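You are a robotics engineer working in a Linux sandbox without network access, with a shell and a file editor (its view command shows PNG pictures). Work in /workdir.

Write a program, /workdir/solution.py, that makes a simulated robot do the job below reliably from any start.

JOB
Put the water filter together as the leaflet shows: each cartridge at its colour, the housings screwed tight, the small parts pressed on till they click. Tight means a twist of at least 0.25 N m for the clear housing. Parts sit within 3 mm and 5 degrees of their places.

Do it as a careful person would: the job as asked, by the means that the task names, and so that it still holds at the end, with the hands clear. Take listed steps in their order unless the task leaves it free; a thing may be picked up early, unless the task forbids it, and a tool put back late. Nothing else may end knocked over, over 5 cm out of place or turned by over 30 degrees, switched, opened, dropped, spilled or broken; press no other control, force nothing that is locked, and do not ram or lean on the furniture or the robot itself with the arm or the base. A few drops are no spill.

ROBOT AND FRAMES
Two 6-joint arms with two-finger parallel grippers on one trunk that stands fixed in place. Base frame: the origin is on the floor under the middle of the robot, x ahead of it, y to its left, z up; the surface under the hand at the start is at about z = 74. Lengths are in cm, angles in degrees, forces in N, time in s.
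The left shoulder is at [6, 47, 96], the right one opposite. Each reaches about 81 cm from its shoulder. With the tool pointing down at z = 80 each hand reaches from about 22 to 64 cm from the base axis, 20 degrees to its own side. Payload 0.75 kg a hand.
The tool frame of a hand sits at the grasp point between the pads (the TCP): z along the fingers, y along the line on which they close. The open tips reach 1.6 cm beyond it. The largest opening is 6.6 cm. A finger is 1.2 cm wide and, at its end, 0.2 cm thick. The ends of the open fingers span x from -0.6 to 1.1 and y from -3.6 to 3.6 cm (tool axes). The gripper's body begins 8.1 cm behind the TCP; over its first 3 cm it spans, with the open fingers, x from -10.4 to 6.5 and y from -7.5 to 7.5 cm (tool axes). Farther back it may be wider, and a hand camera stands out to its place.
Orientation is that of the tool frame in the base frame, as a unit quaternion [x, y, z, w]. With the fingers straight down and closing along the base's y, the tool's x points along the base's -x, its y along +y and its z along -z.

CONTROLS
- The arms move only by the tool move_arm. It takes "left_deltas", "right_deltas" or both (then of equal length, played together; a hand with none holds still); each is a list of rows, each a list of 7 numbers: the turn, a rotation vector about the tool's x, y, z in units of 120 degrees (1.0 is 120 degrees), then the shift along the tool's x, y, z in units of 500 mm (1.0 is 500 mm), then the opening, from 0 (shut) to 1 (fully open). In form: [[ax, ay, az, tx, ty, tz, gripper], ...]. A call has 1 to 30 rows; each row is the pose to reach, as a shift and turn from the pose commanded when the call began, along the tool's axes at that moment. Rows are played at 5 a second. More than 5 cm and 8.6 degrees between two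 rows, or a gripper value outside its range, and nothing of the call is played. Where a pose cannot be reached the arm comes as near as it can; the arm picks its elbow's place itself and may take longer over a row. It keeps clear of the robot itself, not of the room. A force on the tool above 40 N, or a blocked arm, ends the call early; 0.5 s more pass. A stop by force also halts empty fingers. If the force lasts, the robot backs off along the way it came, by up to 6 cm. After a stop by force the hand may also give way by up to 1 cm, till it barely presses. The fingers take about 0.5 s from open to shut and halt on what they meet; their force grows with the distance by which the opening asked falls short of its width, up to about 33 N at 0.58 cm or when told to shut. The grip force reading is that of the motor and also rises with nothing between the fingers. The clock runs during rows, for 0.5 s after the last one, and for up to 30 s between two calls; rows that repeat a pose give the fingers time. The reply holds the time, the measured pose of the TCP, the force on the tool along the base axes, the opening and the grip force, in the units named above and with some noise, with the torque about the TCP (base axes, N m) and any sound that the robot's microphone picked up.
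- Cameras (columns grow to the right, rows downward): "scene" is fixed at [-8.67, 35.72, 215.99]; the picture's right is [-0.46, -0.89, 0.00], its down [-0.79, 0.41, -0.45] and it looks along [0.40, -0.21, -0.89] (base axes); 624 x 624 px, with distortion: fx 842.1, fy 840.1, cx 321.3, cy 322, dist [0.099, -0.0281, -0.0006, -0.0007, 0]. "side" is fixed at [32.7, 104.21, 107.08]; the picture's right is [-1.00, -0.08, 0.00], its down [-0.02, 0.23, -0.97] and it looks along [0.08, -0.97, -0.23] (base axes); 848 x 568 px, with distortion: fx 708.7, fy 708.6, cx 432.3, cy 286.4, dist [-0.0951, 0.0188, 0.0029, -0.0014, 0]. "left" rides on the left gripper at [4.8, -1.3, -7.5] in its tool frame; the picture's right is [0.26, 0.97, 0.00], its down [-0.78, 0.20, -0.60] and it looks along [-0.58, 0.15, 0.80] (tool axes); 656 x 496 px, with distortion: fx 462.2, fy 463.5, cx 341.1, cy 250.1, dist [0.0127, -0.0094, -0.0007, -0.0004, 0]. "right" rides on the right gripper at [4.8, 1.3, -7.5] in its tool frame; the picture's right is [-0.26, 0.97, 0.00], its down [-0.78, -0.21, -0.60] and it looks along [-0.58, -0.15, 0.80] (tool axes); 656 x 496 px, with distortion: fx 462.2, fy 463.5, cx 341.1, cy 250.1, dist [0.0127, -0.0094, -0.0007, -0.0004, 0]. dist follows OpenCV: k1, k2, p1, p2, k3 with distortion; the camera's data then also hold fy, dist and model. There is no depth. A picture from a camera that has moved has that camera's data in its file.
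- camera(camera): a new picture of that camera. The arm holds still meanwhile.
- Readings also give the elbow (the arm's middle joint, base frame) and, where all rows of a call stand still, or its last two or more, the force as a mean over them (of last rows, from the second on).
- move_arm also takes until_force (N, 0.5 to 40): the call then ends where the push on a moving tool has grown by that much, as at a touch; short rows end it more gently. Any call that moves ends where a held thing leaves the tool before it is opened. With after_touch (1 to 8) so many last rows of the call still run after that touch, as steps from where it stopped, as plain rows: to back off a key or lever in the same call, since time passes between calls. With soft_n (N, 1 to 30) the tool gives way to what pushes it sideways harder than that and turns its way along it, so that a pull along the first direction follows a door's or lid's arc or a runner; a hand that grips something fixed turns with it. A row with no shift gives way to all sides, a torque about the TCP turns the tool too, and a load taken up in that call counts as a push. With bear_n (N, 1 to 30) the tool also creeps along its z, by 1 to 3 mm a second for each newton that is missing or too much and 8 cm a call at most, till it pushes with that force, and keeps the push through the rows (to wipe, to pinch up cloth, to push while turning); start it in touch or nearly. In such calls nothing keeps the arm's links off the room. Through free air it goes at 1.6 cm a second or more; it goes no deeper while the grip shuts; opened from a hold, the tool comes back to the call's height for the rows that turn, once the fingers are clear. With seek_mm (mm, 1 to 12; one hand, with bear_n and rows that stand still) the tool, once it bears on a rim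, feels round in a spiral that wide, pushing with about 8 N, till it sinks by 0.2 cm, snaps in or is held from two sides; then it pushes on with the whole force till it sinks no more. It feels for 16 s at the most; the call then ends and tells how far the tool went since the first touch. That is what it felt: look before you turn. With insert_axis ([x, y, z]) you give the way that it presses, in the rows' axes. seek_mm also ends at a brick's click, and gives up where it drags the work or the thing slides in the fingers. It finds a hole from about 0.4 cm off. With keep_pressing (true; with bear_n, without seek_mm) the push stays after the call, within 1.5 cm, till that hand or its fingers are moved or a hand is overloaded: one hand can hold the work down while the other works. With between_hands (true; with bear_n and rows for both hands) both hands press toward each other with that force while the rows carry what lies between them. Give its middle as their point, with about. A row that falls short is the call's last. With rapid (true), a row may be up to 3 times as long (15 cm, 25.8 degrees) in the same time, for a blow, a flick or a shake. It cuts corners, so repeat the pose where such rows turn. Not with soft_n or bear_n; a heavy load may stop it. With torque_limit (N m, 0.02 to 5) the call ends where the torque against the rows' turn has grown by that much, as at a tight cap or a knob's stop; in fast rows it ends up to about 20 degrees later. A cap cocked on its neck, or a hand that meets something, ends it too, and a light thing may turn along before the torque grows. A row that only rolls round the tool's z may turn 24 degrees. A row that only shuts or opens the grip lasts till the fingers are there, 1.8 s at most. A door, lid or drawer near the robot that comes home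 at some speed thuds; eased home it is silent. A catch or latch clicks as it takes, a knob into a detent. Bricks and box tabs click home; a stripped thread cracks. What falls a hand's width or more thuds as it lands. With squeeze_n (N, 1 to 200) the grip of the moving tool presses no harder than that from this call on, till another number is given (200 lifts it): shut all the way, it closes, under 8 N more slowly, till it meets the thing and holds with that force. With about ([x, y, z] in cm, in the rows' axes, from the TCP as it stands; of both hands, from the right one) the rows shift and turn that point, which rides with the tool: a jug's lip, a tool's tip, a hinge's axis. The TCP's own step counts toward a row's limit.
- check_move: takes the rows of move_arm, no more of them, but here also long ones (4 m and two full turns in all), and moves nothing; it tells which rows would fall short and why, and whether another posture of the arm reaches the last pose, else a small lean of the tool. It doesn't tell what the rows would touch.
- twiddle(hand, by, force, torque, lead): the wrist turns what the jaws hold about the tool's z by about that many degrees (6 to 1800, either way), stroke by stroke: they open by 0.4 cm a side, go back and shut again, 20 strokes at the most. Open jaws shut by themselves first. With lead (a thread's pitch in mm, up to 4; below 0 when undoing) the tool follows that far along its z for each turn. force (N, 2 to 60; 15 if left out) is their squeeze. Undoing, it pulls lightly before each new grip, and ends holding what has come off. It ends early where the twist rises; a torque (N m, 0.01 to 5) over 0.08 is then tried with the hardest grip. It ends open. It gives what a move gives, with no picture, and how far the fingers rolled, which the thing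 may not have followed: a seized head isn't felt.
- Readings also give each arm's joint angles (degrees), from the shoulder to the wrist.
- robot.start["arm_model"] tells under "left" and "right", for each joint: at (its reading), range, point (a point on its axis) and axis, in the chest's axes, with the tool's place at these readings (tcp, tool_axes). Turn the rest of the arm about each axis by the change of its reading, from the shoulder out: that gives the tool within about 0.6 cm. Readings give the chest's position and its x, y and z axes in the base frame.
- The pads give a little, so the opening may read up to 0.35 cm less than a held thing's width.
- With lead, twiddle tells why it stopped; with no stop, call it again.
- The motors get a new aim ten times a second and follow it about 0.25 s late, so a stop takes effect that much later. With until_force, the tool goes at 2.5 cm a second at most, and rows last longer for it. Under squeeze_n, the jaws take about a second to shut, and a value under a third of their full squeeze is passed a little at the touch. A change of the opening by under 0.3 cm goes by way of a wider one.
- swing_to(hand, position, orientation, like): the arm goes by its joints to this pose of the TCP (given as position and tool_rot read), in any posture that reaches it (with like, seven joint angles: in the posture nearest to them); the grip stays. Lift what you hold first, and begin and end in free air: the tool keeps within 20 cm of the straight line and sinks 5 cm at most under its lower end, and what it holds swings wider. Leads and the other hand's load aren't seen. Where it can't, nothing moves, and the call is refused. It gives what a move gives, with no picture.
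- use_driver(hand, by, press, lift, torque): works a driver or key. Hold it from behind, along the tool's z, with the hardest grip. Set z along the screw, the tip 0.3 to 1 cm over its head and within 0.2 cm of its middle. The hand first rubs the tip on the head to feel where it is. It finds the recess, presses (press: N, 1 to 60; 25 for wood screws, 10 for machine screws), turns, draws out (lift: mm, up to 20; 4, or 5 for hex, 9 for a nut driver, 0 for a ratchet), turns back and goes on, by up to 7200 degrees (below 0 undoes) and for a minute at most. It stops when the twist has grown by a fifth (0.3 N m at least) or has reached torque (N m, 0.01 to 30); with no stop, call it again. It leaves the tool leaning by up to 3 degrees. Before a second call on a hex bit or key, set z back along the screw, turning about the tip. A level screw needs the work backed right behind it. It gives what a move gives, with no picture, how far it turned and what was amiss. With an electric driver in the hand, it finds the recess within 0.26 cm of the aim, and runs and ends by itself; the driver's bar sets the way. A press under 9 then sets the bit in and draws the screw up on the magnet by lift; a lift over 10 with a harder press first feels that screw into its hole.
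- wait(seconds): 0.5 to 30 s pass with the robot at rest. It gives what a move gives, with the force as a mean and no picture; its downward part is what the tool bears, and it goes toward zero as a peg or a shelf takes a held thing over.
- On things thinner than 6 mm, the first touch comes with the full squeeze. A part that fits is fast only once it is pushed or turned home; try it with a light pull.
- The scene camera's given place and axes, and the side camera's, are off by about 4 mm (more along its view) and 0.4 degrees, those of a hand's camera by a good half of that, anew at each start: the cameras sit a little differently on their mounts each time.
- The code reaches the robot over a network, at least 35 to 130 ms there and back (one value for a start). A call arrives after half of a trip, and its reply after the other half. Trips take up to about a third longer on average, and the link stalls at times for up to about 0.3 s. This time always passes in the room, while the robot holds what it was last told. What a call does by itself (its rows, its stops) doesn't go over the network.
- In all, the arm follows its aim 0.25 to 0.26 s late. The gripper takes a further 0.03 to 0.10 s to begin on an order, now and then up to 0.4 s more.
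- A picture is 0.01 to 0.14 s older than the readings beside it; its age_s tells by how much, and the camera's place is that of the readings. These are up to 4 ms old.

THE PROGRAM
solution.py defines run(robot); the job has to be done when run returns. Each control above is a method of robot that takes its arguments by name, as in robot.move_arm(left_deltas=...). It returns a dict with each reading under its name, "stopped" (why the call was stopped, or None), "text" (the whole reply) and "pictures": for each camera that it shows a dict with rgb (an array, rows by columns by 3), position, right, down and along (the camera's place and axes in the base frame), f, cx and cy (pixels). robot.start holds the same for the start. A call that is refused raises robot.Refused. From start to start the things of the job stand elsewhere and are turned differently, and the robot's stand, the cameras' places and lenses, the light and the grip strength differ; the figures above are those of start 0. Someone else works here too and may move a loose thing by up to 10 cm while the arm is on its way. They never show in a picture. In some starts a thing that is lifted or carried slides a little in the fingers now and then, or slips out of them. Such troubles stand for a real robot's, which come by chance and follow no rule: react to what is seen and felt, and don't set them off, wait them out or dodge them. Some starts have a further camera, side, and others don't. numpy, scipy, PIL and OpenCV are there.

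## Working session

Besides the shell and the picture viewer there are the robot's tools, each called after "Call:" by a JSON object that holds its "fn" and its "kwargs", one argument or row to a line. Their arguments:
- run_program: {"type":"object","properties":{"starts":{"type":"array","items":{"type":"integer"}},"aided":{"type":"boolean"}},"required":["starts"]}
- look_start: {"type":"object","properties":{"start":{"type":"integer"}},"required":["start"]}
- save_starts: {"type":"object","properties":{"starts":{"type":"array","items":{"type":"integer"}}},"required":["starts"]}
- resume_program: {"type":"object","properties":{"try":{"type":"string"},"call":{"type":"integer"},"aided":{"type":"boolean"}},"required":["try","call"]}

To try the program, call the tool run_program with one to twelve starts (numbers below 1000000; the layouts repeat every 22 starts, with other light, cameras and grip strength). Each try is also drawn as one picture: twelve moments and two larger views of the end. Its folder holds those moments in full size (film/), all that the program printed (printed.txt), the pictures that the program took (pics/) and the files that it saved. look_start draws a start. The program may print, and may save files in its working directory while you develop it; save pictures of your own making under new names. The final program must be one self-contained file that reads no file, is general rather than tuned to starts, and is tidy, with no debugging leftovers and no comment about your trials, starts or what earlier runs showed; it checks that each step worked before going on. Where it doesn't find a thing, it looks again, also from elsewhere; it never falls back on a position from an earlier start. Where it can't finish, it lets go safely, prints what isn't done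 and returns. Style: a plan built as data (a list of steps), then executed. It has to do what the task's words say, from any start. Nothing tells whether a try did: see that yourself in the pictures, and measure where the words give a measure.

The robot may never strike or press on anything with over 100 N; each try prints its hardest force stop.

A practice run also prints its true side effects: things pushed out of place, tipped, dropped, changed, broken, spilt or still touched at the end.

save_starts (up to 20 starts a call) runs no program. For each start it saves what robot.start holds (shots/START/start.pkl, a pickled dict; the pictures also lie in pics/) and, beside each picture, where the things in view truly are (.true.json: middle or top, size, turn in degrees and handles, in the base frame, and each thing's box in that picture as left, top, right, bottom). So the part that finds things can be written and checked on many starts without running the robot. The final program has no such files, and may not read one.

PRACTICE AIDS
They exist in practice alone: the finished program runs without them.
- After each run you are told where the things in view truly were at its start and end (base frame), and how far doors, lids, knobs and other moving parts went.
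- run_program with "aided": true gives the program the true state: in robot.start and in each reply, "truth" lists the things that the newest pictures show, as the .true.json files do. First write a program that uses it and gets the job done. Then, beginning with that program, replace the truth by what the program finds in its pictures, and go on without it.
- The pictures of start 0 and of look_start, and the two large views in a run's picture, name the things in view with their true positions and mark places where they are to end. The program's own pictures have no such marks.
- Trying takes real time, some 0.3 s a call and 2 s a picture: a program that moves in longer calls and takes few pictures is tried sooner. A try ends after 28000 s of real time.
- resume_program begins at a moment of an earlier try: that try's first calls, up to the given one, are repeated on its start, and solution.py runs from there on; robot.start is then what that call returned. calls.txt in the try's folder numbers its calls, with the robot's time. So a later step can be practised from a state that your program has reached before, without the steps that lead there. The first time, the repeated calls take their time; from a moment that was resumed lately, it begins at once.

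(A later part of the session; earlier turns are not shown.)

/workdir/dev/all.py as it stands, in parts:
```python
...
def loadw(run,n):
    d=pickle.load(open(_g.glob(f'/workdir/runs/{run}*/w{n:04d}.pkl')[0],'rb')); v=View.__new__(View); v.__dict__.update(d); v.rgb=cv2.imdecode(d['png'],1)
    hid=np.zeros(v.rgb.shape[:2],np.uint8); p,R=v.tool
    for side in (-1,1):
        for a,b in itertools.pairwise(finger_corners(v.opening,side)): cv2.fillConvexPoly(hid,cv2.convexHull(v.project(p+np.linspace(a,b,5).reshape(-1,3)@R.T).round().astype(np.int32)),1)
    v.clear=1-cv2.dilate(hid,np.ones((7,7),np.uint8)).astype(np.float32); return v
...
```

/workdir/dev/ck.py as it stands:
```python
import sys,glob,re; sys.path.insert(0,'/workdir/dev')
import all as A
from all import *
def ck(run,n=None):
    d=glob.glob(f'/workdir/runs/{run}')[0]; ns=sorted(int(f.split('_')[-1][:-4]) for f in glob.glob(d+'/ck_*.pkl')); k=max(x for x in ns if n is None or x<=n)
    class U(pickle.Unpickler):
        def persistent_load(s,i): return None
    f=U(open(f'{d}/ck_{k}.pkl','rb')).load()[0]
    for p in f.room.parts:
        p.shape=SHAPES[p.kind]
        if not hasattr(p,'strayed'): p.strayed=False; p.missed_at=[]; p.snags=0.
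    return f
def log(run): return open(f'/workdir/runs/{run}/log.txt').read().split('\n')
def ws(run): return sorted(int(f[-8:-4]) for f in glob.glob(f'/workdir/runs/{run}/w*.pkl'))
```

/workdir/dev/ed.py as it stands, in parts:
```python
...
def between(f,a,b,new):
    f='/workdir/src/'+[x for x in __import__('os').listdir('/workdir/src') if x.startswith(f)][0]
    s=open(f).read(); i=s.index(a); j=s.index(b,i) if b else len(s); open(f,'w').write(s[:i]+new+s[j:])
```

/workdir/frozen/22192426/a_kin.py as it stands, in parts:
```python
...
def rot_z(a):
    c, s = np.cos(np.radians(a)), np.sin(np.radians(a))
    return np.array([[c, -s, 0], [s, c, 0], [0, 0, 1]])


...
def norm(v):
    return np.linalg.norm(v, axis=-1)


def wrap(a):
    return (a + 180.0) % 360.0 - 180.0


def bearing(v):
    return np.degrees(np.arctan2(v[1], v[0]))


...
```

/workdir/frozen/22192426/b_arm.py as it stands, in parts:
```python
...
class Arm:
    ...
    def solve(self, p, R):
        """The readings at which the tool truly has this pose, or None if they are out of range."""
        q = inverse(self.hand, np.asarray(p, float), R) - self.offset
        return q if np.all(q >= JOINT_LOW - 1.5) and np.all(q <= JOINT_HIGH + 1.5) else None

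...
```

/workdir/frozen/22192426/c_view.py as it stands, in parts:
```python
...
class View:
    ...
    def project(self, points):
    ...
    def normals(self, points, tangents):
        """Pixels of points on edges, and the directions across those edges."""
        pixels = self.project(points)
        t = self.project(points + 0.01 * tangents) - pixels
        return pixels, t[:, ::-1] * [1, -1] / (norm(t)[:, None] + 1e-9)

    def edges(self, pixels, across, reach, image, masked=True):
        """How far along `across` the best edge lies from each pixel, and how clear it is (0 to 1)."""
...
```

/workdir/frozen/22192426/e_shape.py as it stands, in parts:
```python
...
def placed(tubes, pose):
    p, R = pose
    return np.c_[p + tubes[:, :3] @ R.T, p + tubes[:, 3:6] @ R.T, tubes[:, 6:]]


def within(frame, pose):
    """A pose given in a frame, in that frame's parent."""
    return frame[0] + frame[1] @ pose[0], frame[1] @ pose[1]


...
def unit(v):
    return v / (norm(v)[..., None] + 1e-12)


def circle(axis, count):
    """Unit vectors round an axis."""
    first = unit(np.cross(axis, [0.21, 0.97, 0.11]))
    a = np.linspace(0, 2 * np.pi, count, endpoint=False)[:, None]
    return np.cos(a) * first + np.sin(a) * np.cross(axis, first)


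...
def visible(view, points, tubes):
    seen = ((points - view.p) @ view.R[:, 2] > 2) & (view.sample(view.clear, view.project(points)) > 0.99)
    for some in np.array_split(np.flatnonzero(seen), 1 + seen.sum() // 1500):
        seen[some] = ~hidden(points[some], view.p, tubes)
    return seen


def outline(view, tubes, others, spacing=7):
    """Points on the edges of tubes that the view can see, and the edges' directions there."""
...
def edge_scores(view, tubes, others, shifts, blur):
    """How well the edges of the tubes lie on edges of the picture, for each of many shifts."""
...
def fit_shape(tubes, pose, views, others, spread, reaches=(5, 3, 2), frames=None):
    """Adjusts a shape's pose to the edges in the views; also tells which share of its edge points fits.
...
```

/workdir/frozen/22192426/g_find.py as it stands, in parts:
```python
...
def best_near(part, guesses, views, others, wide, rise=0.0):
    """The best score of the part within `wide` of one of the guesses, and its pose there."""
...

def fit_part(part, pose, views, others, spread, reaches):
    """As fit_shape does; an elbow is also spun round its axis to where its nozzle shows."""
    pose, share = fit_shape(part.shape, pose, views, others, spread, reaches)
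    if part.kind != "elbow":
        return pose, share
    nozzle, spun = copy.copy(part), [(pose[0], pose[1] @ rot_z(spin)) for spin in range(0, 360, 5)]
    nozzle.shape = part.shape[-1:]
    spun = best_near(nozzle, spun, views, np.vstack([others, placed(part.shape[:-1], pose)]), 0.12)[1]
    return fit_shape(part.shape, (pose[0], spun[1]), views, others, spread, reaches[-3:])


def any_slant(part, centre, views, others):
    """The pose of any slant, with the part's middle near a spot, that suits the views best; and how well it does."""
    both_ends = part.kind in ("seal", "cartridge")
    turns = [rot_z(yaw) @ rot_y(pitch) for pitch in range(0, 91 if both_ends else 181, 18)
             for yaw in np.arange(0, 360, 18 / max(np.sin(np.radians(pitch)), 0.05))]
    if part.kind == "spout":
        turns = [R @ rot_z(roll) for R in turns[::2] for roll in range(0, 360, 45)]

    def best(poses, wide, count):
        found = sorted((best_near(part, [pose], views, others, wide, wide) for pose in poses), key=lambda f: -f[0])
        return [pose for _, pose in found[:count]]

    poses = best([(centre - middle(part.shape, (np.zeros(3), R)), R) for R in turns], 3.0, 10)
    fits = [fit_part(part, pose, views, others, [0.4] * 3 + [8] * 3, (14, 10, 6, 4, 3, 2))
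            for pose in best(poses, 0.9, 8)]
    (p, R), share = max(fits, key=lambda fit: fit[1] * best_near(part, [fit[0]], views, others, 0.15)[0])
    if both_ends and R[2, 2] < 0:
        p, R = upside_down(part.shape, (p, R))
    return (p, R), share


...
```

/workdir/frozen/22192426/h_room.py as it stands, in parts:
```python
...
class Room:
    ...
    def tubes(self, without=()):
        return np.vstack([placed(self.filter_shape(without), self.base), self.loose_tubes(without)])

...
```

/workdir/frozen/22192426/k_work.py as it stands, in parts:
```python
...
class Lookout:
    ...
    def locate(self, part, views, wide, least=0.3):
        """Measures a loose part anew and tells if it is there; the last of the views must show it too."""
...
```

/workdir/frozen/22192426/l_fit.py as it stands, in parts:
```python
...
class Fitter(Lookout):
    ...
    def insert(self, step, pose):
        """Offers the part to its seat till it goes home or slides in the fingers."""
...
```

```bash
cd /workdir && cat > /tmp/n1.py <<'E'
from ck import *
from scipy.optimize import least_squares
from scipy.sparse import lil_matrix
TR={110:1,116:-1,117:-12,118:-1,120:0,123:1,125:0,127:1,111:2,124:1}
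data=[]
for s,y in TR.items():
    run=f'032_start{s}'; L=log(run); W=ws(run); l=[l for l in L if 'seated chrome' in l][-1]; n=int(l[:4]); f=ck(run,n)
    views=[loadw(run,k) for k in [k for k in W if k<=n][-2:]]
    part=[p for p in f.room.parts if p.kind=='spout'][0]; others=f.room.tubes([part])
    pose=within(f.room.base,(np.r_[POSTS['spout'],0],rot_z(y)))
    pose,sh=fit_shape(part.shape,pose,views,others,[.2,.2,.14,.01,.01,.7],(6,4,3,2))
    data.append([pose,views,others]); print(s,sh,wrap(bearing(pose[1][:,0])-bearing(f.room.base[1][:,0])))
body=SHAPES['spout'][:4]
N0=np.array([(0,3.9),(0,12.2),(0.08,13.1),(0.4,13.9),(1.05,14.5),(1.95,14.9),(3,15.05),(4.1,14.97),(5.0,14.72),(5.65,14.3),(5.96,13.6),(6,12.6),(6,11.45)])
def shape(N,r,tip):
    P=np.c_[N[:,0],0*N[:,0],N[:,1]]
    T=[[*a,*b,r,0,0,1] for a,b in itertools.pairwise(P)]
    return np.array(T)
N=N0.copy(); r=.39
nrm=np.gradient(unit(np.gradient(N0,axis=0))*0+N0,axis=0); nrm=unit(np.c_[nrm[:,1],-nrm[:,0]])
for it,reach in enumerate((4,3,3,2,2)):
    T=shape(N,r,0); out=[[] for _ in T]; tipd=[]
    for d in data:
        d[0],sh=fit_shape(np.vstack([body,T]),d[0],d[1],d[2],[.2,.2,.14,.01,.01,.3],(3,2))
        pose,views,others=d
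        for v in views:
            for k,t in enumerate(T):
                full=placed(np.vstack([body,np.delete(T,k,0)]),pose); tt=placed(t[None],pose)
                pts,tan=outline(v,tt,np.vstack([others,full]),3)
                if not len(pts): continue
                px,ac=v.normals(pts,tan); fo,w=v.edges(px,ac,reach,v.tones)
                ax=unit(tt[0,3:6]-tt[0,:3]); nn=np.cross(pose[1][:,1],ax); rad=pts-tt[0,:3]; u=rad@ax/norm(tt[0,3:6]-tt[0,:3]); rad=unit(rad-np.outer(rad@ax,ax))
                jn=((v.project(pts+.01*nn)-px)*ac).sum(1)/.01; jr=((v.project(pts+.01*rad)-px)*ac).sum(1)/.01
                out[k]+=list(zip(fo,w,jn,jr,u))
            # tip
            tp=placed(np.array([[*T[-1,3:6]+[0,0,.05],*T[-1,3:6],r,0,1,1]]),pose); rd=circle(pose[1][:,2],24); pts=tp[0,3:6]+r*rd; tan=np.cross(pose[1][:,2],rd)
            ok=visible(v,pts,np.vstack([others,placed(T,pose)]))&((rd@unit((v.p-pts.mean(0))*[1,1,0]))>.6)
            if ok.any():
                px,ac=v.normals(pts[ok],tan[ok]); fo,w=v.edges(px,ac,reach+2,v.tones); j=((v.project(pts[ok]+.01*UP)-px)*ac).sum(1)/.01; tipd+=list((fo/j)[w>.5])
    rows=[];b=[];ww=[]
    for k,o in enumerate(out):
        for fo,w,jn,jr,u in o:
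            row=np.zeros(len(N)+1); row[k]=jn*(1-u); row[k+1]=jn*u; row[-1]=jr; rows.append(row); b.append(fo); ww.append(w)
    J=np.array(rows); b=np.array(b); ww=np.array(ww); x=np.zeros(J.shape[1])
    for _ in range(6):
        w=ww/(1+((J@x-b)/1.2)**2)**2; x=np.linalg.solve(J.T@(J*w[:,None])+np.eye(len(x))*3000,J.T@(w*b))
    tn=unit(np.gradient(N,axis=0)); n2=np.c_[tn[:,1],-tn[:,0]]  # y cross axis
    N=N+n2*x[:-1,None]; N[:2,0]=0; r+=x[-1]; N[-1,1]+=np.median(tipd)
    print(np.round(x,2),round(r,3),np.median(tipd),len(tipd),(ww*(np.abs(b)<1.2)).sum()/len(ww))
print(np.round(N,2).tolist())
E
dev/py /tmp/n1.py
```

```text
110 0.6017731428146362 1.4499299583223433
116 0.6008692383766174 -0.7040053865158598
117 0.6562021374702454 -12.247251428265713
118 0.571794331073761 -0.3936254538421622
120 0.6306827664375305 0.16567743620464626
123 0.6111170053482056 1.1575191637593605
125 0.6347929239273071 -0.14057963449107547
127 0.6378247737884521 0.7411142431995756
111 0.6802400946617126 1.861406549008251
124 0.6141443848609924 0.35547284251217093
[ 0.02 -0.    0.02  0.03  0.02 -0.    0.01  0.   -0.   -0.01 -0.   -0.01  0.01  0.  ] 0.391 -0.04327020532625099 136 0.51439095
[ 0.02  0.    0.01  0.01  0.01 -0.01  0.01 -0.    0.   -0.   -0.    0.    0.01 -0.  ] 0.391 -0.008761896519677508 137 0.5860119
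[ 0.03  0.    0.    0.01  0.   -0.01  0.01 -0.01  0.   -0.   -0.   -0.    0.   -0.  ] 0.39 0.007002302531016424 140 0.596343
[ 0.03  0.01  0.    0.   -0.   -0.    0.01 -0.01  0.    0.   -0.   -0.   -0.   -0.  ] 0.389 -0.0006656268946553442 140 0.63493836
[ 0.03  0.    0.   -0.   -0.   -0.    0.01 -0.01  0.    0.   -0.    0.   -0.   -0.  ] 0.388 -0.003202192327201047 140 0.6343415
[[0.0, 3.9], [0.0, 12.2], [0.12, 13.09], [0.44, 13.87], [1.06, 14.48], [1.94, 14.92], [3.0, 15.01], [4.1, 14.99], [5.0, 14.72], [5.66, 14.31], [5.97, 13.6], [6.0, 12.6], [5.99, 11.4]]
```

```bash
cd /workdir && cat > /tmp/e1.py <<'E'
import sys; sys.path.insert(0,'dev')
from ed import *
between('f','SWAN_NECK =','SHAPES =','''SWAN_NECK = [(x, 0, z) for x, z in ((0, 3.9), (0, 12.5), (0.4, 13.85), (1.1, 14.5), (2, 14.92), (3, 15.02),
                                    (4.1, 14.97), (5, 14.72), (5.66, 14.3), (6, 13.5), (6, 11.45), (6, 11.4))]
''')
E
cat dev/ed.py
```

```text
def sub(f,a,b,n=1):
    f='/workdir/src/'+[x for x in __import__('os').listdir('/workdir/src') if x.startswith(f)][0]
    s=open(f).read(); assert a in s,(f,a); open(f,'w').write(s.replace(a,b,n))
def between(f,a,b,new):
    f='/workdir/src/'+[x for x in __import__('os').listdir('/workdir/src') if x.startswith(f)][0]
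    s=open(f).read(); i=s.index(a); j=s.index(b,i) if b else len(s); open(f,'w').write(s[:i]+new+s[j:])
```

```bash
cd /workdir && cat >> /tmp/e1.py <<'E'
sub('f','[[*a, *b, 0.39, 0, 0, 1] for a, b in itertools.pairwise(SWAN_NECK)]','[[*a, *b, 0.39, 0, b == SWAN_NECK[-1], 1] for a, b in itertools.pairwise(SWAN_NECK)]')
E
python /tmp/e1.py && (dev/py /tmp/t9.py spout chrome 2>&1 | cut -c1-140)
```

```text
030_start104 locate 1068  |  174.0 0.58 next    6 0.52 |  174.0 0.62 next   81 0.47 2.3
030_start104 seated 1096  |   -3.0 0.55 next    9 0.74 |   -3.0 0.60 next    6 0.69 2.5
030_start106 locate 960  |   91.5 0.59 next   -6 0.60 |   91.5 0.63 next   -6 0.59 2.5
030_start106 seated 1004  |    0.0 0.52 next    6 0.78 |    0.0 0.55 next    6 0.72 2.4
030_start108 locate 962  |  169.5 0.49 next    6 0.47 |  169.5 0.53 next    6 0.44 2.1
030_start108 seated 986  |   -1.5 0.50 next    9 0.74 |   -1.5 0.54 next   10 0.68 2.4
030_start109 locate 957  |   73.5 0.51 next   -9 0.62 |   75.0 0.55 next  -10 0.61 2.4
030_start109 locate 982  | -133.5 0.50 next    6 0.62 | -132.0 0.52 next    8 0.61 2.3
030_start109 seated 1024  |   -1.5 0.46 next   -6 0.74 |   -1.5 0.48 next   -9 0.72 2.3
030_start91 locate 799  | -115.5 0.45 next  -12 0.51 | -115.5 0.45 next  174 0.56 2.2
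030_start91 locate 804  | -115.5 0.52 next   -8 0.75 | -115.5 0.53 next   -8 0.77 2.3
030_start91 locate 1527  |    0.0 0.51 next    6 0.65 |    0.0 0.54 next    6 0.63 2.5
030_start91 locate 1613  |   79.5 0.59 next   -6 0.71 |   79.5 0.63 next   -6 0.70 2.5
030_start91 locate 1638  |   81.0 0.59 next  174 0.50 |   81.0 0.61 next  174 0.51 2.4
030_start91 seated 1664  |    0.0 0.60 next   -6 0.58 |    0.0 0.65 next   -6 0.53 2.4
030_start92 locate 961  | -127.5 0.54 next   -8 0.58 | -126.0 0.57 next   -9 0.57 2.5
030_start92 seated 997  |   -1.5 0.51 next   -6 0.61 |   -1.5 0.56 next   -9 0.61 2.4
030_start93 locate 1056  |  177.0 0.48 next    6 0.54 |  177.0 0.50 next    8 0.56 2.4
030_start93 locate 1092  |  -99.0 0.65 next    6 0.57 |  -99.0 0.70 next   -6 0.53 2.5
030_start93 locate 1097  |  -99.0 0.58 next   -6 0.54 |  -99.0 0.63 next   -6 0.51 2.5
030_start93 seated 1123  |    1.5 0.63 next   10 0.58 |    1.5 0.67 next   10 0.58 2.4
030_start97 locate 1027  |  102.0 0.60 next   -6 0.61 |  102.0 0.65 next   -6 0.54 2.4
030_start97 seated 1054  |    4.5 0.51 next   -6 0.71 |    4.5 0.53 next   -6 0.70 2.4
030_start99 locate 1055  | -111.0 0.67 next    6 0.57 | -111.0 0.71 next   -6 0.55 2.4
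030_start99 locate 1209  |  121.5 0.67 next    8 0.50 |  121.5 0.74 next   10 0.46 2.3
030_start99 seated 1248  |    0.0 0.48 next   -6 0.68 |    0.0 0.53 next   -6 0.63 2.2
032_start110 locate 1006  |   52.5 0.49 next   -6 0.66 |   52.5 0.53 next   -6 0.66 2.4
032_start110 locate 1034  | -129.0 0.52 next   -6 0.65 | -129.0 0.55 next   -6 0.69 2.3
032_start110 seated 1124  |    1.5 0.55 next   -6 0.73 |    1.5 0.58 next   -6 0.71 2.3
032_start111 locate 1123  |  145.5 0.44 next    6 0.74 |  145.5 0.48 next    6 0.75 2.3
032_start111 seated 1152  |    0.0 0.51 next   -6 0.67 |    0.0 0.55 next   -6 0.66 2.3
032_start116 locate 904  | -114.0 0.65 next   -6 0.47 | -114.0 0.69 next   -6 0.47 2.3
032_start116 seated 940  |   -1.5 0.59 next    6 0.72 |   -1.5 0.65 next    6 0.70 2.3
032_start117 locate 1067  | -111.0 0.51 next    6 0.72 | -109.5 0.52 next    6 0.63 2.5
032_start117 seated 1095  |  -12.0 0.53 next   -6 0.75 |  -12.0 0.56 next   -6 0.72 2.4
032_start118 locate 1002  |   82.5 0.48 next   -6 0.68 |   82.5 0.52 next   -6 0.66 2.5
032_start118 locate 1028  | -130.5 0.52 next   -8 0.60 | -130.5 0.56 next   -8 0.54 2.4
032_start118 locate 1032  | -130.5 0.51 next    8 0.54 | -130.5 0.54 next    8 0.57 2.6
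032_start118 seated 1114  |    0.0 0.54 next    8 0.83 |    0.0 0.58 next    8 0.83 2.8
032_start120 locate 852  | -169.5 0.51 next    6 0.37 | -169.5 0.55 next    6 0.33 2.4
032_start120 seated 883  |    0.0 0.46 next    9 0.70 |    0.0 0.50 next    8 0.73 2.4
032_start123 locate 1032  |    4.5 0.58 next    6 0.24 |    4.5 0.63 next    6 0.22 2.5
032_start123 seated 1062  |    0.0 0.50 next   -8 0.63 |    0.0 0.57 next   -8 0.59 2.4
032_start124 locate 1042  | -142.5 0.53 next    6 0.55 | -142.5 0.55 next    6 0.52 2.4
032_start124 seated 1069  |    0.0 0.56 next    6 0.74 |    0.0 0.61 next    6 0.67 2.5
032_start125 locate 1070  | -157.5 0.58 next    6 0.43 | -157.5 0.62 next    6 0.45 2.3
032_start125 seated 1100  |    0.0 0.49 next   -6 0.56 |    0.0 0.53 next   -6 0.57 2.3
032_start127 locate 928  |  123.0 0.60 next    6 0.51 |  123.0 0.66 next    6 0.49 2.6
032_start127 seated 957  |    0.0 0.50 next   -6 0.66 |    0.0 0.55 next   -6 0.63 2.3
```

```bash
cd /workdir && cat > /tmp/e2.py <<'E'
import sys; sys.path.insert(0,'dev')
from ed import *
between('g','def fit_part(','def any_slant(','''def fit_part(part, pose, views, others, spread, reaches):
    """As fit_shape does; a part that is not round is also spun about its axis to where its nozzle or neck shows."""
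    pointing = norm(part.shape[:, 3:5]) > 1
    pose, share = fit_shape(part.shape[~pointing], pose, views, others, spread, reaches)
    if not pointing.any():
        return pose, share
    covers = np.vstack([others, placed(part.shape[~pointing], pose)])

    def clearness(spun):
        tubes = placed(part.shape[pointing], spun)
        return sum(edge_scores(view, tubes, covers, np.zeros((1, 3)), 1.2)[0] for view in views)

    spun = max(((pose[0], pose[1] @ rot_z(spin)) for spin in np.arange(0, 360, 1.5)), key=clearness)
    return fit_shape(part.shape, spun, views, others, spread, reaches[-3:])


''')
E
python /tmp/e2.py; cat > /tmp/t10.py <<'E'
from ck import *
N=[]; A.note=lambda *a:N.append(a)
kind,col=sys.argv[1:3]; rng=np.random.default_rng(0)
for run in sorted(glob.glob('runs/03[02]_start*')):
    run=run[5:]; L=log(run); W=ws(run); P=None; prev=None
    for l in L:
        if 'pick '+col in l: P=np.array(re.findall(r'-?\d+\.\d+',l)[:3],float); first=True; yaw=None
        if 'locate '+col in l or 'seated '+col in l:
            n=int(l[:4]); cnt=2 if first or 'seated' in l else 3; ns=[k for k in W if k<=n][-cnt:]; views=[loadw(run,k) for k in ns]
            f=ck(run,n); part=[p for p in f.room.parts if p.kind==kind][0]; others=f.room.tubes([part]); t=time.time()
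            if 'seated' in l:
                yb=bearing(f.room.base[1][:,0]); g=within(f.room.base,(np.r_[POSTS[kind],0],rot_z(180*(kind=='elbow'))))
                g=(best_near(part,[g],views,others,.4)[1][0]*[1,1,0]+g[0]*UP,g[1])
                pose,sh=fit_part(part,g,views,others,[.15,.15,.2,.01,.01,5],(7,4,3,2))
                print(run,n,'seated',round(wrap(bearing(pose[1][:,0])-bearing(g[1][:,0])),1),round(sh,2),round(time.time()-t,1),flush=True); continue
            Q=P+np.array(re.findall(r'-?\d+\.\d+',l)[:3],float)
            if first:
                b=copy.copy(part); b.shape=part.shape[norm(part.shape[:,3:5])<1]
                y0=bearing(fit_part(part,best_near(b,[(Q,np.eye(3))],views,others,.4)[1],views,others,[.3,.3,.14,.01,.01,6],(10,6,4,3,2))[0][1][:,0])
                part.pose=(P,rot_z(y0+rng.uniform(-15,15))); part.strayed=False
            else: part.pose=prev
            part.seat=None; t=time.time(); N.clear()
            ok=f.locate(part,views,1.5 if first else .5); prev=part.pose; P=Q
            print(run,n,'first' if first else '   close',ok,prev[0]-Q,round(bearing(prev[1][:,0]),1),np.round(N[-1][4:6],2),round(time.time()-t,1),flush=True); first=False
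E
dev/py /tmp/t10.py spout chrome > /tmp/o1.txt 2>&1 & dev/py /tmp/t10.py elbow green > /tmp/o2.txt 2>&1; wait; cat /tmp/o1.txt
```

```text
030_start104 1068 first True [0.   0.02 0.  ] 173.5 [0.62 0.36] 4.2
030_start104 1073    close True [ 0.01 -0.   -0.02] 172.2 [0.53 0.34] 5.8
030_start104 1096 seated -3.1 0.65 1.5
030_start106 960 first True [ 0.03  0.02 -0.15] 91.9 [0.56 0.62] 4.7
030_start106 964    close True [-0.01 -0.   -0.06] 91.9 [0.53 0.6 ] 6.6
030_start106 1004 seated 0.9 0.6 1.6
030_start108 962 first True [ 0.02 -0.05 -0.08] 168.7 [0.56 0.32] 4.0
030_start108 966    close True [ 0.01 -0.01 -0.03] 168.5 [0.58 0.49] 5.9
030_start108 986 seated -1.4 0.6 1.5
030_start109 957 first True [0.01 0.03 0.02] 74.8 [0.58 0.32] 4.4
030_start109 961    close True [-0.04 -0.01  0.07] 73.8 [0.53 0.32] 6.0
030_start109 982 first True [-0.   -0.01  0.02] -132.5 [0.63 0.47] 4.3
030_start109 986    close True [0.01 0.02 0.03] -132.7 [0.52 0.43] 6.1
030_start109 1024 seated -0.9 0.6 1.5
030_start91 799 first True [-0.02  0.    0.04] -114.7 [0.56 0.39] 4.4
030_start91 804 first True [ 0.02  0.   -0.05] -114.9 [0.55 0.4 ] 4.4
030_start91 808    close True [-0.02 -0.   -0.  ] -114.7 [0.53 0.51] 6.3
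030_start91 1527 first True [ 0.01 -0.   -0.  ] -1.1 [0.55 0.41] 4.8
030_start91 1531    close True [0. 0. 0.] -0.9 [0.54 0.42] 6.3
030_start91 1613 first True [-0.   -0.01 -0.01] 79.6 [0.54 0.62] 4.9
030_start91 1617    close True [0. 0. 0.] 80.1 [0.5  0.42] 6.5
030_start91 1638 first True [-0.03  0.03  0.12] 81.9 [0.6  0.28] 4.5
030_start91 1642    close True [-0.04 -0.    0.09] 82.0 [0.57 0.35] 6.0
030_start91 1664 seated 0.2 0.66 1.5
030_start92 961 first True [ 0.04  0.04 -0.09] -126.4 [0.54 0.37] 4.5
030_start92 965    close True [-0.01  0.01  0.01] -127.2 [0.52 0.47] 6.0
030_start92 997 seated -1.6 0.62 1.4
030_start93 1056 first True [ 0.01  0.   -0.03] 177.7 [0.57 0.41] 4.3
030_start93 1061    close True [-0.   -0.01  0.01] 177.8 [0.53 0.39] 6.0
030_start93 1092 first True [ 0.01 -0.01 -0.07] -98.2 [0.57 0.57] 4.7
030_start93 1097 first True [ 0.01 -0.   -0.04] -97.9 [0.53 0.36] 4.7
030_start93 1102    close True [ 0.01 -0.   -0.01] -97.8 [0.49 0.46] 6.7
030_start93 1123 seated 1.8 0.55 1.6
030_start97 1027 first True [-0.01 -0.04  0.12] 101.5 [0.58 0.45] 5.0
030_start97 1032    close True [-0.04 -0.04  0.18] 102.0 [0.52 0.51] 6.6
030_start97 1054 seated 3.6 0.64 1.6
030_start99 1055 first True [ 0.02 -0.01 -0.03] -111.9 [0.57 0.63] 4.4
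030_start99 1059    close True [ 0.01  0.   -0.01] -111.9 [0.57 0.57] 5.9
030_start99 1209 first True [ 0.02  0.   -0.03] 121.8 [0.6  0.38] 4.0
030_start99 1213    close True [ 0.02  0.   -0.05] 121.7 [0.58 0.58] 5.4
030_start99 1248 seated -0.0 0.57 1.2
032_start110 1006 first True [ 0.03 -0.03 -0.08] 52.0 [0.51 0.41] 4.2
032_start110 1010    close True [-0.01  0.01  0.01] 52.9 [0.52 0.38] 5.3
032_start110 1034 first True [-0.01 -0.   -0.05] -130.3 [0.62 0.38] 3.4
032_start110 1038    close True [ 0. -0. -0.] -129.5 [0.6  0.48] 4.7
032_start110 1124 seated 1.8 0.58 1.2
032_start111 1123 first True [-0.01 -0.   -0.02] 145.9 [0.51 0.32] 3.3
032_start111 1128    close True [-0.01  0.01 -0.  ] 146.6 [0.52 0.38] 4.5
032_start111 1152 seated 0.8 0.74 1.1
032_start116 904 first True [ 0.02  0.01 -0.01] -113.3 [0.56 0.42] 3.4
032_start116 908    close True [ 0.02  0.01 -0.  ] -113.4 [0.52 0.47] 4.7
032_start116 940 seated -0.8 0.58 1.1
032_start117 1067 first True [-0.01  0.    0.09] -110.1 [0.53 0.3 ] 3.6
032_start117 1071    close True [-0.01  0.01  0.02] -111.7 [0.55 0.47] 4.9
032_start117 1095 seated -11.3 0.69 1.2
032_start118 1002 first True [-0.01 -0.01  0.  ] 83.4 [0.63 0.29] 3.6
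032_start118 1006    close True [-0.02 -0.    0.04] 83.5 [0.54 0.42] 4.6
032_start118 1028 first True [ 0.01  0.01 -0.1 ] -131.7 [0.64 0.42] 3.3
032_start118 1032 first True [ 0.01 -0.01  0.02] -131.3 [0.56 0.35] 3.3
032_start118 1037    close True [-0.    0.01  0.01] -130.5 [0.55 0.51] 4.5
032_start118 1114 seated -1.0 0.63 1.2
032_start120 852 first True [0. 0. 0.] -169.9 [0.65 0.42] 3.2
032_start120 857    close True [ 0.   -0.   -0.05] -170.0 [0.58 0.4 ] 27.5
032_start120 883 seated 0.1 0.65 1.5
032_start123 1032 first True [ 0.01 -0.01 -0.02] 4.9 [0.55 0.56] 4.8
032_start123 1036    close True [-0.01  0.01  0.  ] 4.7 [0.54 0.46] 6.1
032_start123 1062 seated 0.6 0.62 1.5
032_start124 1042 first True [ 0.08  0.01 -0.12] -143.4 [0.58 0.31] 4.5
032_start124 1046    close True [ 0.02  0.01 -0.  ] -143.3 [0.57 0.42] 6.0
032_start124 1069 seated 0.1 0.63 1.5
032_start125 1070 first True [ 0.    0.01 -0.  ] -157.1 [0.56 0.41] 4.1
032_start125 1075    close True [ 0.01  0.   -0.01] -158.4 [0.5  0.42] 5.6
032_start125 1100 seated -0.3 0.63 1.4
032_start127 928 first True [-0.   -0.01  0.01] 122.8 [0.6  0.36] 4.6
032_start127 933    close True [-0.01 -0.03  0.05] 122.8 [0.54 0.4 ] 6.1
032_start127 957 seated 0.4 0.7 1.4
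```

```bash
cd /workdir; grep -n "def fit_part" -A16 src/g_find.py; awk '{print}' /tmp/o2.txt | cut -c5-100 | head -90
```

```text
118:def fit_part(part, pose, views, others, spread, reaches):
119-    """As fit_shape does; a part that is not round is also spun about its axis to where its nozzle or neck shows."""
120-    pointing = norm(part.shape[:, 3:5]) > 1
121-    pose, share = fit_shape(part.shape[~pointing], pose, views, others, spread, reaches)
122-    if not pointing.any():
123-        return pose, share
124-    covers = np.vstack([others, placed(part.shape[~pointing], pose)])
125-
126-    def clearness(spun):
127-        tubes = placed(part.shape[pointing], spun)
128-        return sum(edge_scores(view, tubes, covers, np.zeros((1, 3)), 1.2)[0] for view in views)
129-
130-    spun = max(((pose[0], pose[1] @ rot_z(spin)) for spin in np.arange(0, 360, 1.5)), key=clearness)
131-    return fit_shape(part.shape, spun, views, others, spread, reaches[-3:])
132-
133-
134-def any_slant(part, centre, views, others):
start104 939 first True [ 0.   -0.01 -0.01] 35.8 [0.74 0.67] 1.8
start104 943 first True [-0. -0. -0.] 35.8 [0.74 0.74] 1.8
start104 947 first True [ 0.01 -0.01 -0.01] 35.8 [0.72 0.69] 1.8
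start104 951    close True [0.   0.   0.02] 33.5 [0.52 0.55] 2.9
start104 977 seated 136.5 0.71 0.6
start106 814 first True [ 0.    0.   -0.01] 161.4 [0.68 0.65] 1.8
start106 818 first True [-0.01 -0.    0.  ] 161.5 [0.67 0.67] 1.8
start106 822 first True [ 0.01 -0.01  0.  ] 161.6 [0.66 0.62] 1.8
start106 826    close True [ 0.   -0.01  0.  ] 161.6 [0.65 0.65] 3.0
start106 850 first True [ 0.   -0.   -0.01] 145.6 [0.72 0.71] 1.8
start106 854 first True [ 0. -0.  0.] 145.6 [0.74 0.71] 1.8
start106 858 first True [ 0.   -0.01 -0.  ] 145.4 [0.75 0.7 ] 1.8
start106 862 first True [-0.01 -0.    0.  ] 145.5 [0.72 0.67] 1.8
start106 866    close True [-0.   -0.   -0.01] 145.9 [0.63 0.7 ] 3.0
start106 890 seated -166.2 0.74 0.6
start108 867 first True [-0.   -0.01  0.01] 40.1 [0.71 0.69] 1.8
start108 871    close True [-0.01 -0.    0.  ] 40.0 [0.74 0.69] 2.9
start108 895 seated -2.5 0.66 0.6
start109 827 first True [-0.   -0.01  0.  ] 29.9 [0.58 0.67] 1.8
start109 831    close True [-0.01 -0.   -0.  ] 29.3 [0.56 0.65] 2.9
start109 852 first True [ 0.01 -0.01 -0.  ] 109.9 [0.68 0.66] 1.8
start109 856    close True [ 0.   -0.    0.01] 110.3 [0.69 0.63] 2.9
start109 879 seated -1.2 0.69 0.6
start91 832 first True [0.   0.01 0.  ] -105.0 [0.75 0.72] 1.7
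start91 836    close True [0.01 0.01 0.01] -104.5 [0.72 0.67] 2.8
start91 861 first True [-0. -0.  0.] 9.1 [0.64 0.7 ] 1.8
start91 866    close True [-0.   -0.01  0.01] 9.0 [0.51 0.57] 3.1
start91 889 seated 1.1 0.65 0.6
start92 837 first True [-0.   -0.01  0.01] -138.7 [0.52 0.59] 1.8
start92 841    close True [ 0.02 -0.   -0.01] -139.2 [0.55 0.65] 2.9
start92 862 first True [ 0.   -0.01 -0.01] -119.1 [0.67 0.73] 1.9
start92 866    close True [ 0. -0.  0.] -118.9 [0.61 0.65] 2.9
start92 888 seated -0.4 0.67 0.6
start93 875 first True [-0.01  0.    0.  ] 96.4 [0.71 0.73] 1.8
start93 879    close True [-0.01  0.    0.01] 96.6 [0.72 0.67] 2.9
start93 898 first True [-0.    0.   -0.01] 170.3 [0.72 0.71] 1.8
start93 902    close True [-0.01 -0.    0.  ] 169.9 [0.55 0.62] 3.0
start93 927 seated 0.6 0.71 0.6
start97 891 first True [-0.01  0.    0.  ] -88.5 [0.69 0.67] 1.9
start97 895    close True [ 0.01 -0.    0.02] -88.2 [0.61 0.67] 3.0
start97 919 first True [-0.01 -0.01  0.  ] 0.7 [0.67 0.69] 1.9
start97 923    close True [-0.   -0.01  0.01] 1.1 [0.65 0.65] 2.9
start97 957 seated -0.8 0.68 0.6
start99 942 first True [-0.  0. -0.] -10.1 [0.68 0.76] 1.8
start99 946 first True [-0.   -0.01 -0.01] -9.9 [0.64 0.68] 1.8
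start99 950 first True [-0. -0. -0.] -10.0 [0.66 0.78] 1.8
start99 954 first True [ 0.   -0.   -0.01] -10.0 [0.64 0.7 ] 1.8
start99 958 first True [0.01 0.   0.01] -10.0 [0.65 0.76] 1.9
start99 962 first True [-0.   -0.01 -0.01] -10.0 [0.66 0.69] 1.8
start99 966    close True [ 0.   -0.01 -0.01] -9.4 [0.64 0.65] 3.0
start99 989 seated 0.2 0.64 0.6
start110 820 first True [ 0. -0.  0.] 100.3 [0.72 0.69] 1.8
start110 824    close True [ 0.   -0.01  0.  ] 100.2 [0.68 0.66] 2.9
start110 844 seated -0.4 0.65 0.6
start111 948 first True [ 0.    0.01 -0.  ] -89.5 [0.6  0.72] 1.8
start111 953 first True [-0.   -0.01 -0.  ] -89.6 [0.61 0.75] 1.9
start111 957    close True [-0.   -0.01 -0.  ] -89.5 [0.54 0.64] 3.0
start111 999 seated -1.5 0.61 0.6
start116 802 first True [-0. -0. -0.] -49.5 [0.69 0.68] 1.8
start116 806 first True [-0.01  0.   -0.  ] -49.6 [0.68 0.7 ] 1.8
start116 811    close True [-0.  0.  0.] -49.6 [0.63 0.68] 2.8
start116 836 seated -0.0 0.71 0.6
start117 937 first True [-0.  0.  0.] 126.4 [0.63 0.63] 1.8
start117 941    close True [-0.    0.    0.01] 127.6 [0.52 0.66] 2.9
start117 945 first True [ 0.01 -0.   -0.01] 126.2 [0.64 0.68] 1.9
start117 949    close True [ 0.02 -0.01  0.  ] 126.9 [0.46 0.66] 2.9
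start117 974 seated 2.8 0.71 0.6
start118 793 first True [-0.  0. -0.] -30.2 [0.67 0.65] 1.8
start118 798    close True [-0.01  0.   -0.  ] -30.3 [0.69 0.6 ] 2.9
start118 822 first True [-0.  0.  0.] 110.7 [0.67 0.7 ] 1.8
start118 826    close True [-0.  0. -0.] 110.7 [0.67 0.65] 2.9
start118 850 seated 0.1 0.72 0.7
start120 754 first True [ 0. -0.  0.] 179.8 [0.67 0.69] 1.9
start120 758    close True [-0. -0.  0.] -179.7 [0.66 0.66] 3.0
start120 779 seated -1.7 0.58 0.7
start123 874 first True [ 0. -0.  0.] 4.1 [0.58 0.63] 1.9
start123 878    close True [ 0.01 -0.    0.  ] 4.2 [0.56 0.59] 3.1
start123 899 first True [ 0.   -0.01  0.  ] 89.9 [0.64 0.71] 1.8
start123 903    close True [-0.   -0.01  0.01] 90.3 [0.62 0.67] 2.9
start123 941 seated -1.1 0.6 0.6
start124 87 first True [ 0. -0. -0.] -14.6 [0.7  0.69] 1.7
start124 91    close True [ 0.01 -0.01 -0.  ] -14.5 [0.74 0.68] 2.8
start124 953 first True [-0.01  0.   -0.  ] -158.1 [0.67 0.65] 1.7
start124 957    close True [-0.    0.01 -0.01] -158.0 [0.66 0.71] 2.7
start124 980 seated 0.0 0.7 0.6
start125 962 first True [0. 0. 0.] -69.5 [0.74 0.7 ] 1.7
start125 966    close True [-0.  0. -0.] -68.9 [0.51 0.63] 2.7
start125 993 seated 0.6 0.69 0.6
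start127 798 first True [-0. -0. -0.] -100.8 [0.61 0.67] 1.6
start127 802    close True [-0.01 -0.01  0.  ] -100.6 [0.62 0.65] 2.6
```

```bash
cd /workdir && grep -n "TROUBLE" runs/032_start*/log.txt | cut -c1-150; echo; grep -h " base \[" runs/032_start*/log.txt | awk '{print $NF}' | sort -n | head -30 | tr '\n' ' '; echo; grep -n -B6 -A10 "base is not where" runs/032_start117/log.txt | cut -c1-170
```

```text
runs/032_start110/log.txt:151: 286 TROUBLE the blue end cap is not where it was
runs/032_start111/log.txt:60: 125 TROUBLE the arm was stopped
runs/032_start111/log.txt:332: 799 TROUBLE the arm was stopped
runs/032_start117/log.txt:383: 905 TROUBLE the base is not where it was
runs/032_start123/log.txt:58: 114 TROUBLE the red seal is not where it was
runs/032_start123/log.txt:151: 284 TROUBLE the blue end cap is not where it was
runs/032_start124/log.txt:58: 101 TROUBLE the arm was stopped
runs/032_start124/log.txt:103: 199 TROUBLE something has been moved
runs/032_start125/log.txt:78: 156 TROUBLE the red seal has left the hand
runs/032_start125/log.txt:81: 166 TROUBLE the red seal sits amiss
runs/032_start125/log.txt:100: 206 TROUBLE something has been moved
runs/032_start125/log.txt:113: 228 TROUBLE the arm was stopped
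runs/032_start125/log.txt:116: 238 TROUBLE the red seal sits amiss
runs/032_start125/log.txt:161: 321 TROUBLE the arm was stopped

0.33 0.42 0.42 0.43 0.45 0.46 0.47 0.48 0.48 0.49 0.49 0.49 0.49 0.49 0.49 0.50 0.50 0.50 0.50 0.51 0.51 0.52 0.52 0.52 0.52 0.52 0.53 0.53 0.53 0.53 
377- 888 stroke True 79 [-0.11 -0.02 -0.07] [62.24 -20.13 85.38] [-3.90 -2.70 3.20] [-0.08 0.11 0.08] 5.48
378-   [893 t=1444.5] stopped in row 7 (right hand): the torque grew by the amount asked; the commanded pose is now the measured one
379- 893 stroke False 28 [-0.20 -0.09 0.03] [62.22 -20.14 85.30] [0.30 2.40 -5.20] [-0.44 -0.47 -0.69] 5.46
380-   [898 t=1450.6] stopped in row 3 (right hand): the torque grew by the amount asked; the commanded pose is now the measured one
381- 898 stroke False 0 [0.02 0.11 -0.25] [62.19 -20.11 85.28] [0.20 1.40 -4.90] [-0.14 -0.54 -0.57] 5.47
382- 905 base [-0.03 -0.04 -0.02] -0.11 0.33
383: 905 TROUBLE the base is not where it was
384- 915 base [-0.02 -0.04 0.03] 0.07 0.56
385- 915 seated clear housing [-0.03 0.06 -0.02] [0.47 -0.27 0.00] 0.66 0.50
386- 915 turning range 3.14 right 7.20 34 (80 0)
387-   [919 t=1486.4] stopped in row 3 (right hand): the torque grew by the amount asked; the commanded pose is now the measured one
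388- 919 stroke False 4 [-0.02 0.18 -0.02] [62.23 -20.15 85.31] [-0.10 1.10 -5.10] [-0.17 -0.34 -0.54] 5.44
389-   [924 t=1491.8] stopped in row 2 (right hand): the torque grew by the amount asked; the commanded pose is now the measured one
390- 924 stroke False -1 [-0.04 -0.03 -0.45] [62.18 -20.14 85.31] [0.40 1.70 -4.90] [-0.21 -0.30 -0.31] 5.47
391- 931 base [-0.04 0.03 0.00] -0.12 0.56
392- 931 seated clear housing [-0.01 0.05 -0.04] [0.32 -0.26 0.00] 0.62 0.51
393-== checkpoint 931 t=1502.0 real=2111 ('elbow', 'green', (-15.0, -4.6), 180) mem=309 cpu=117
```

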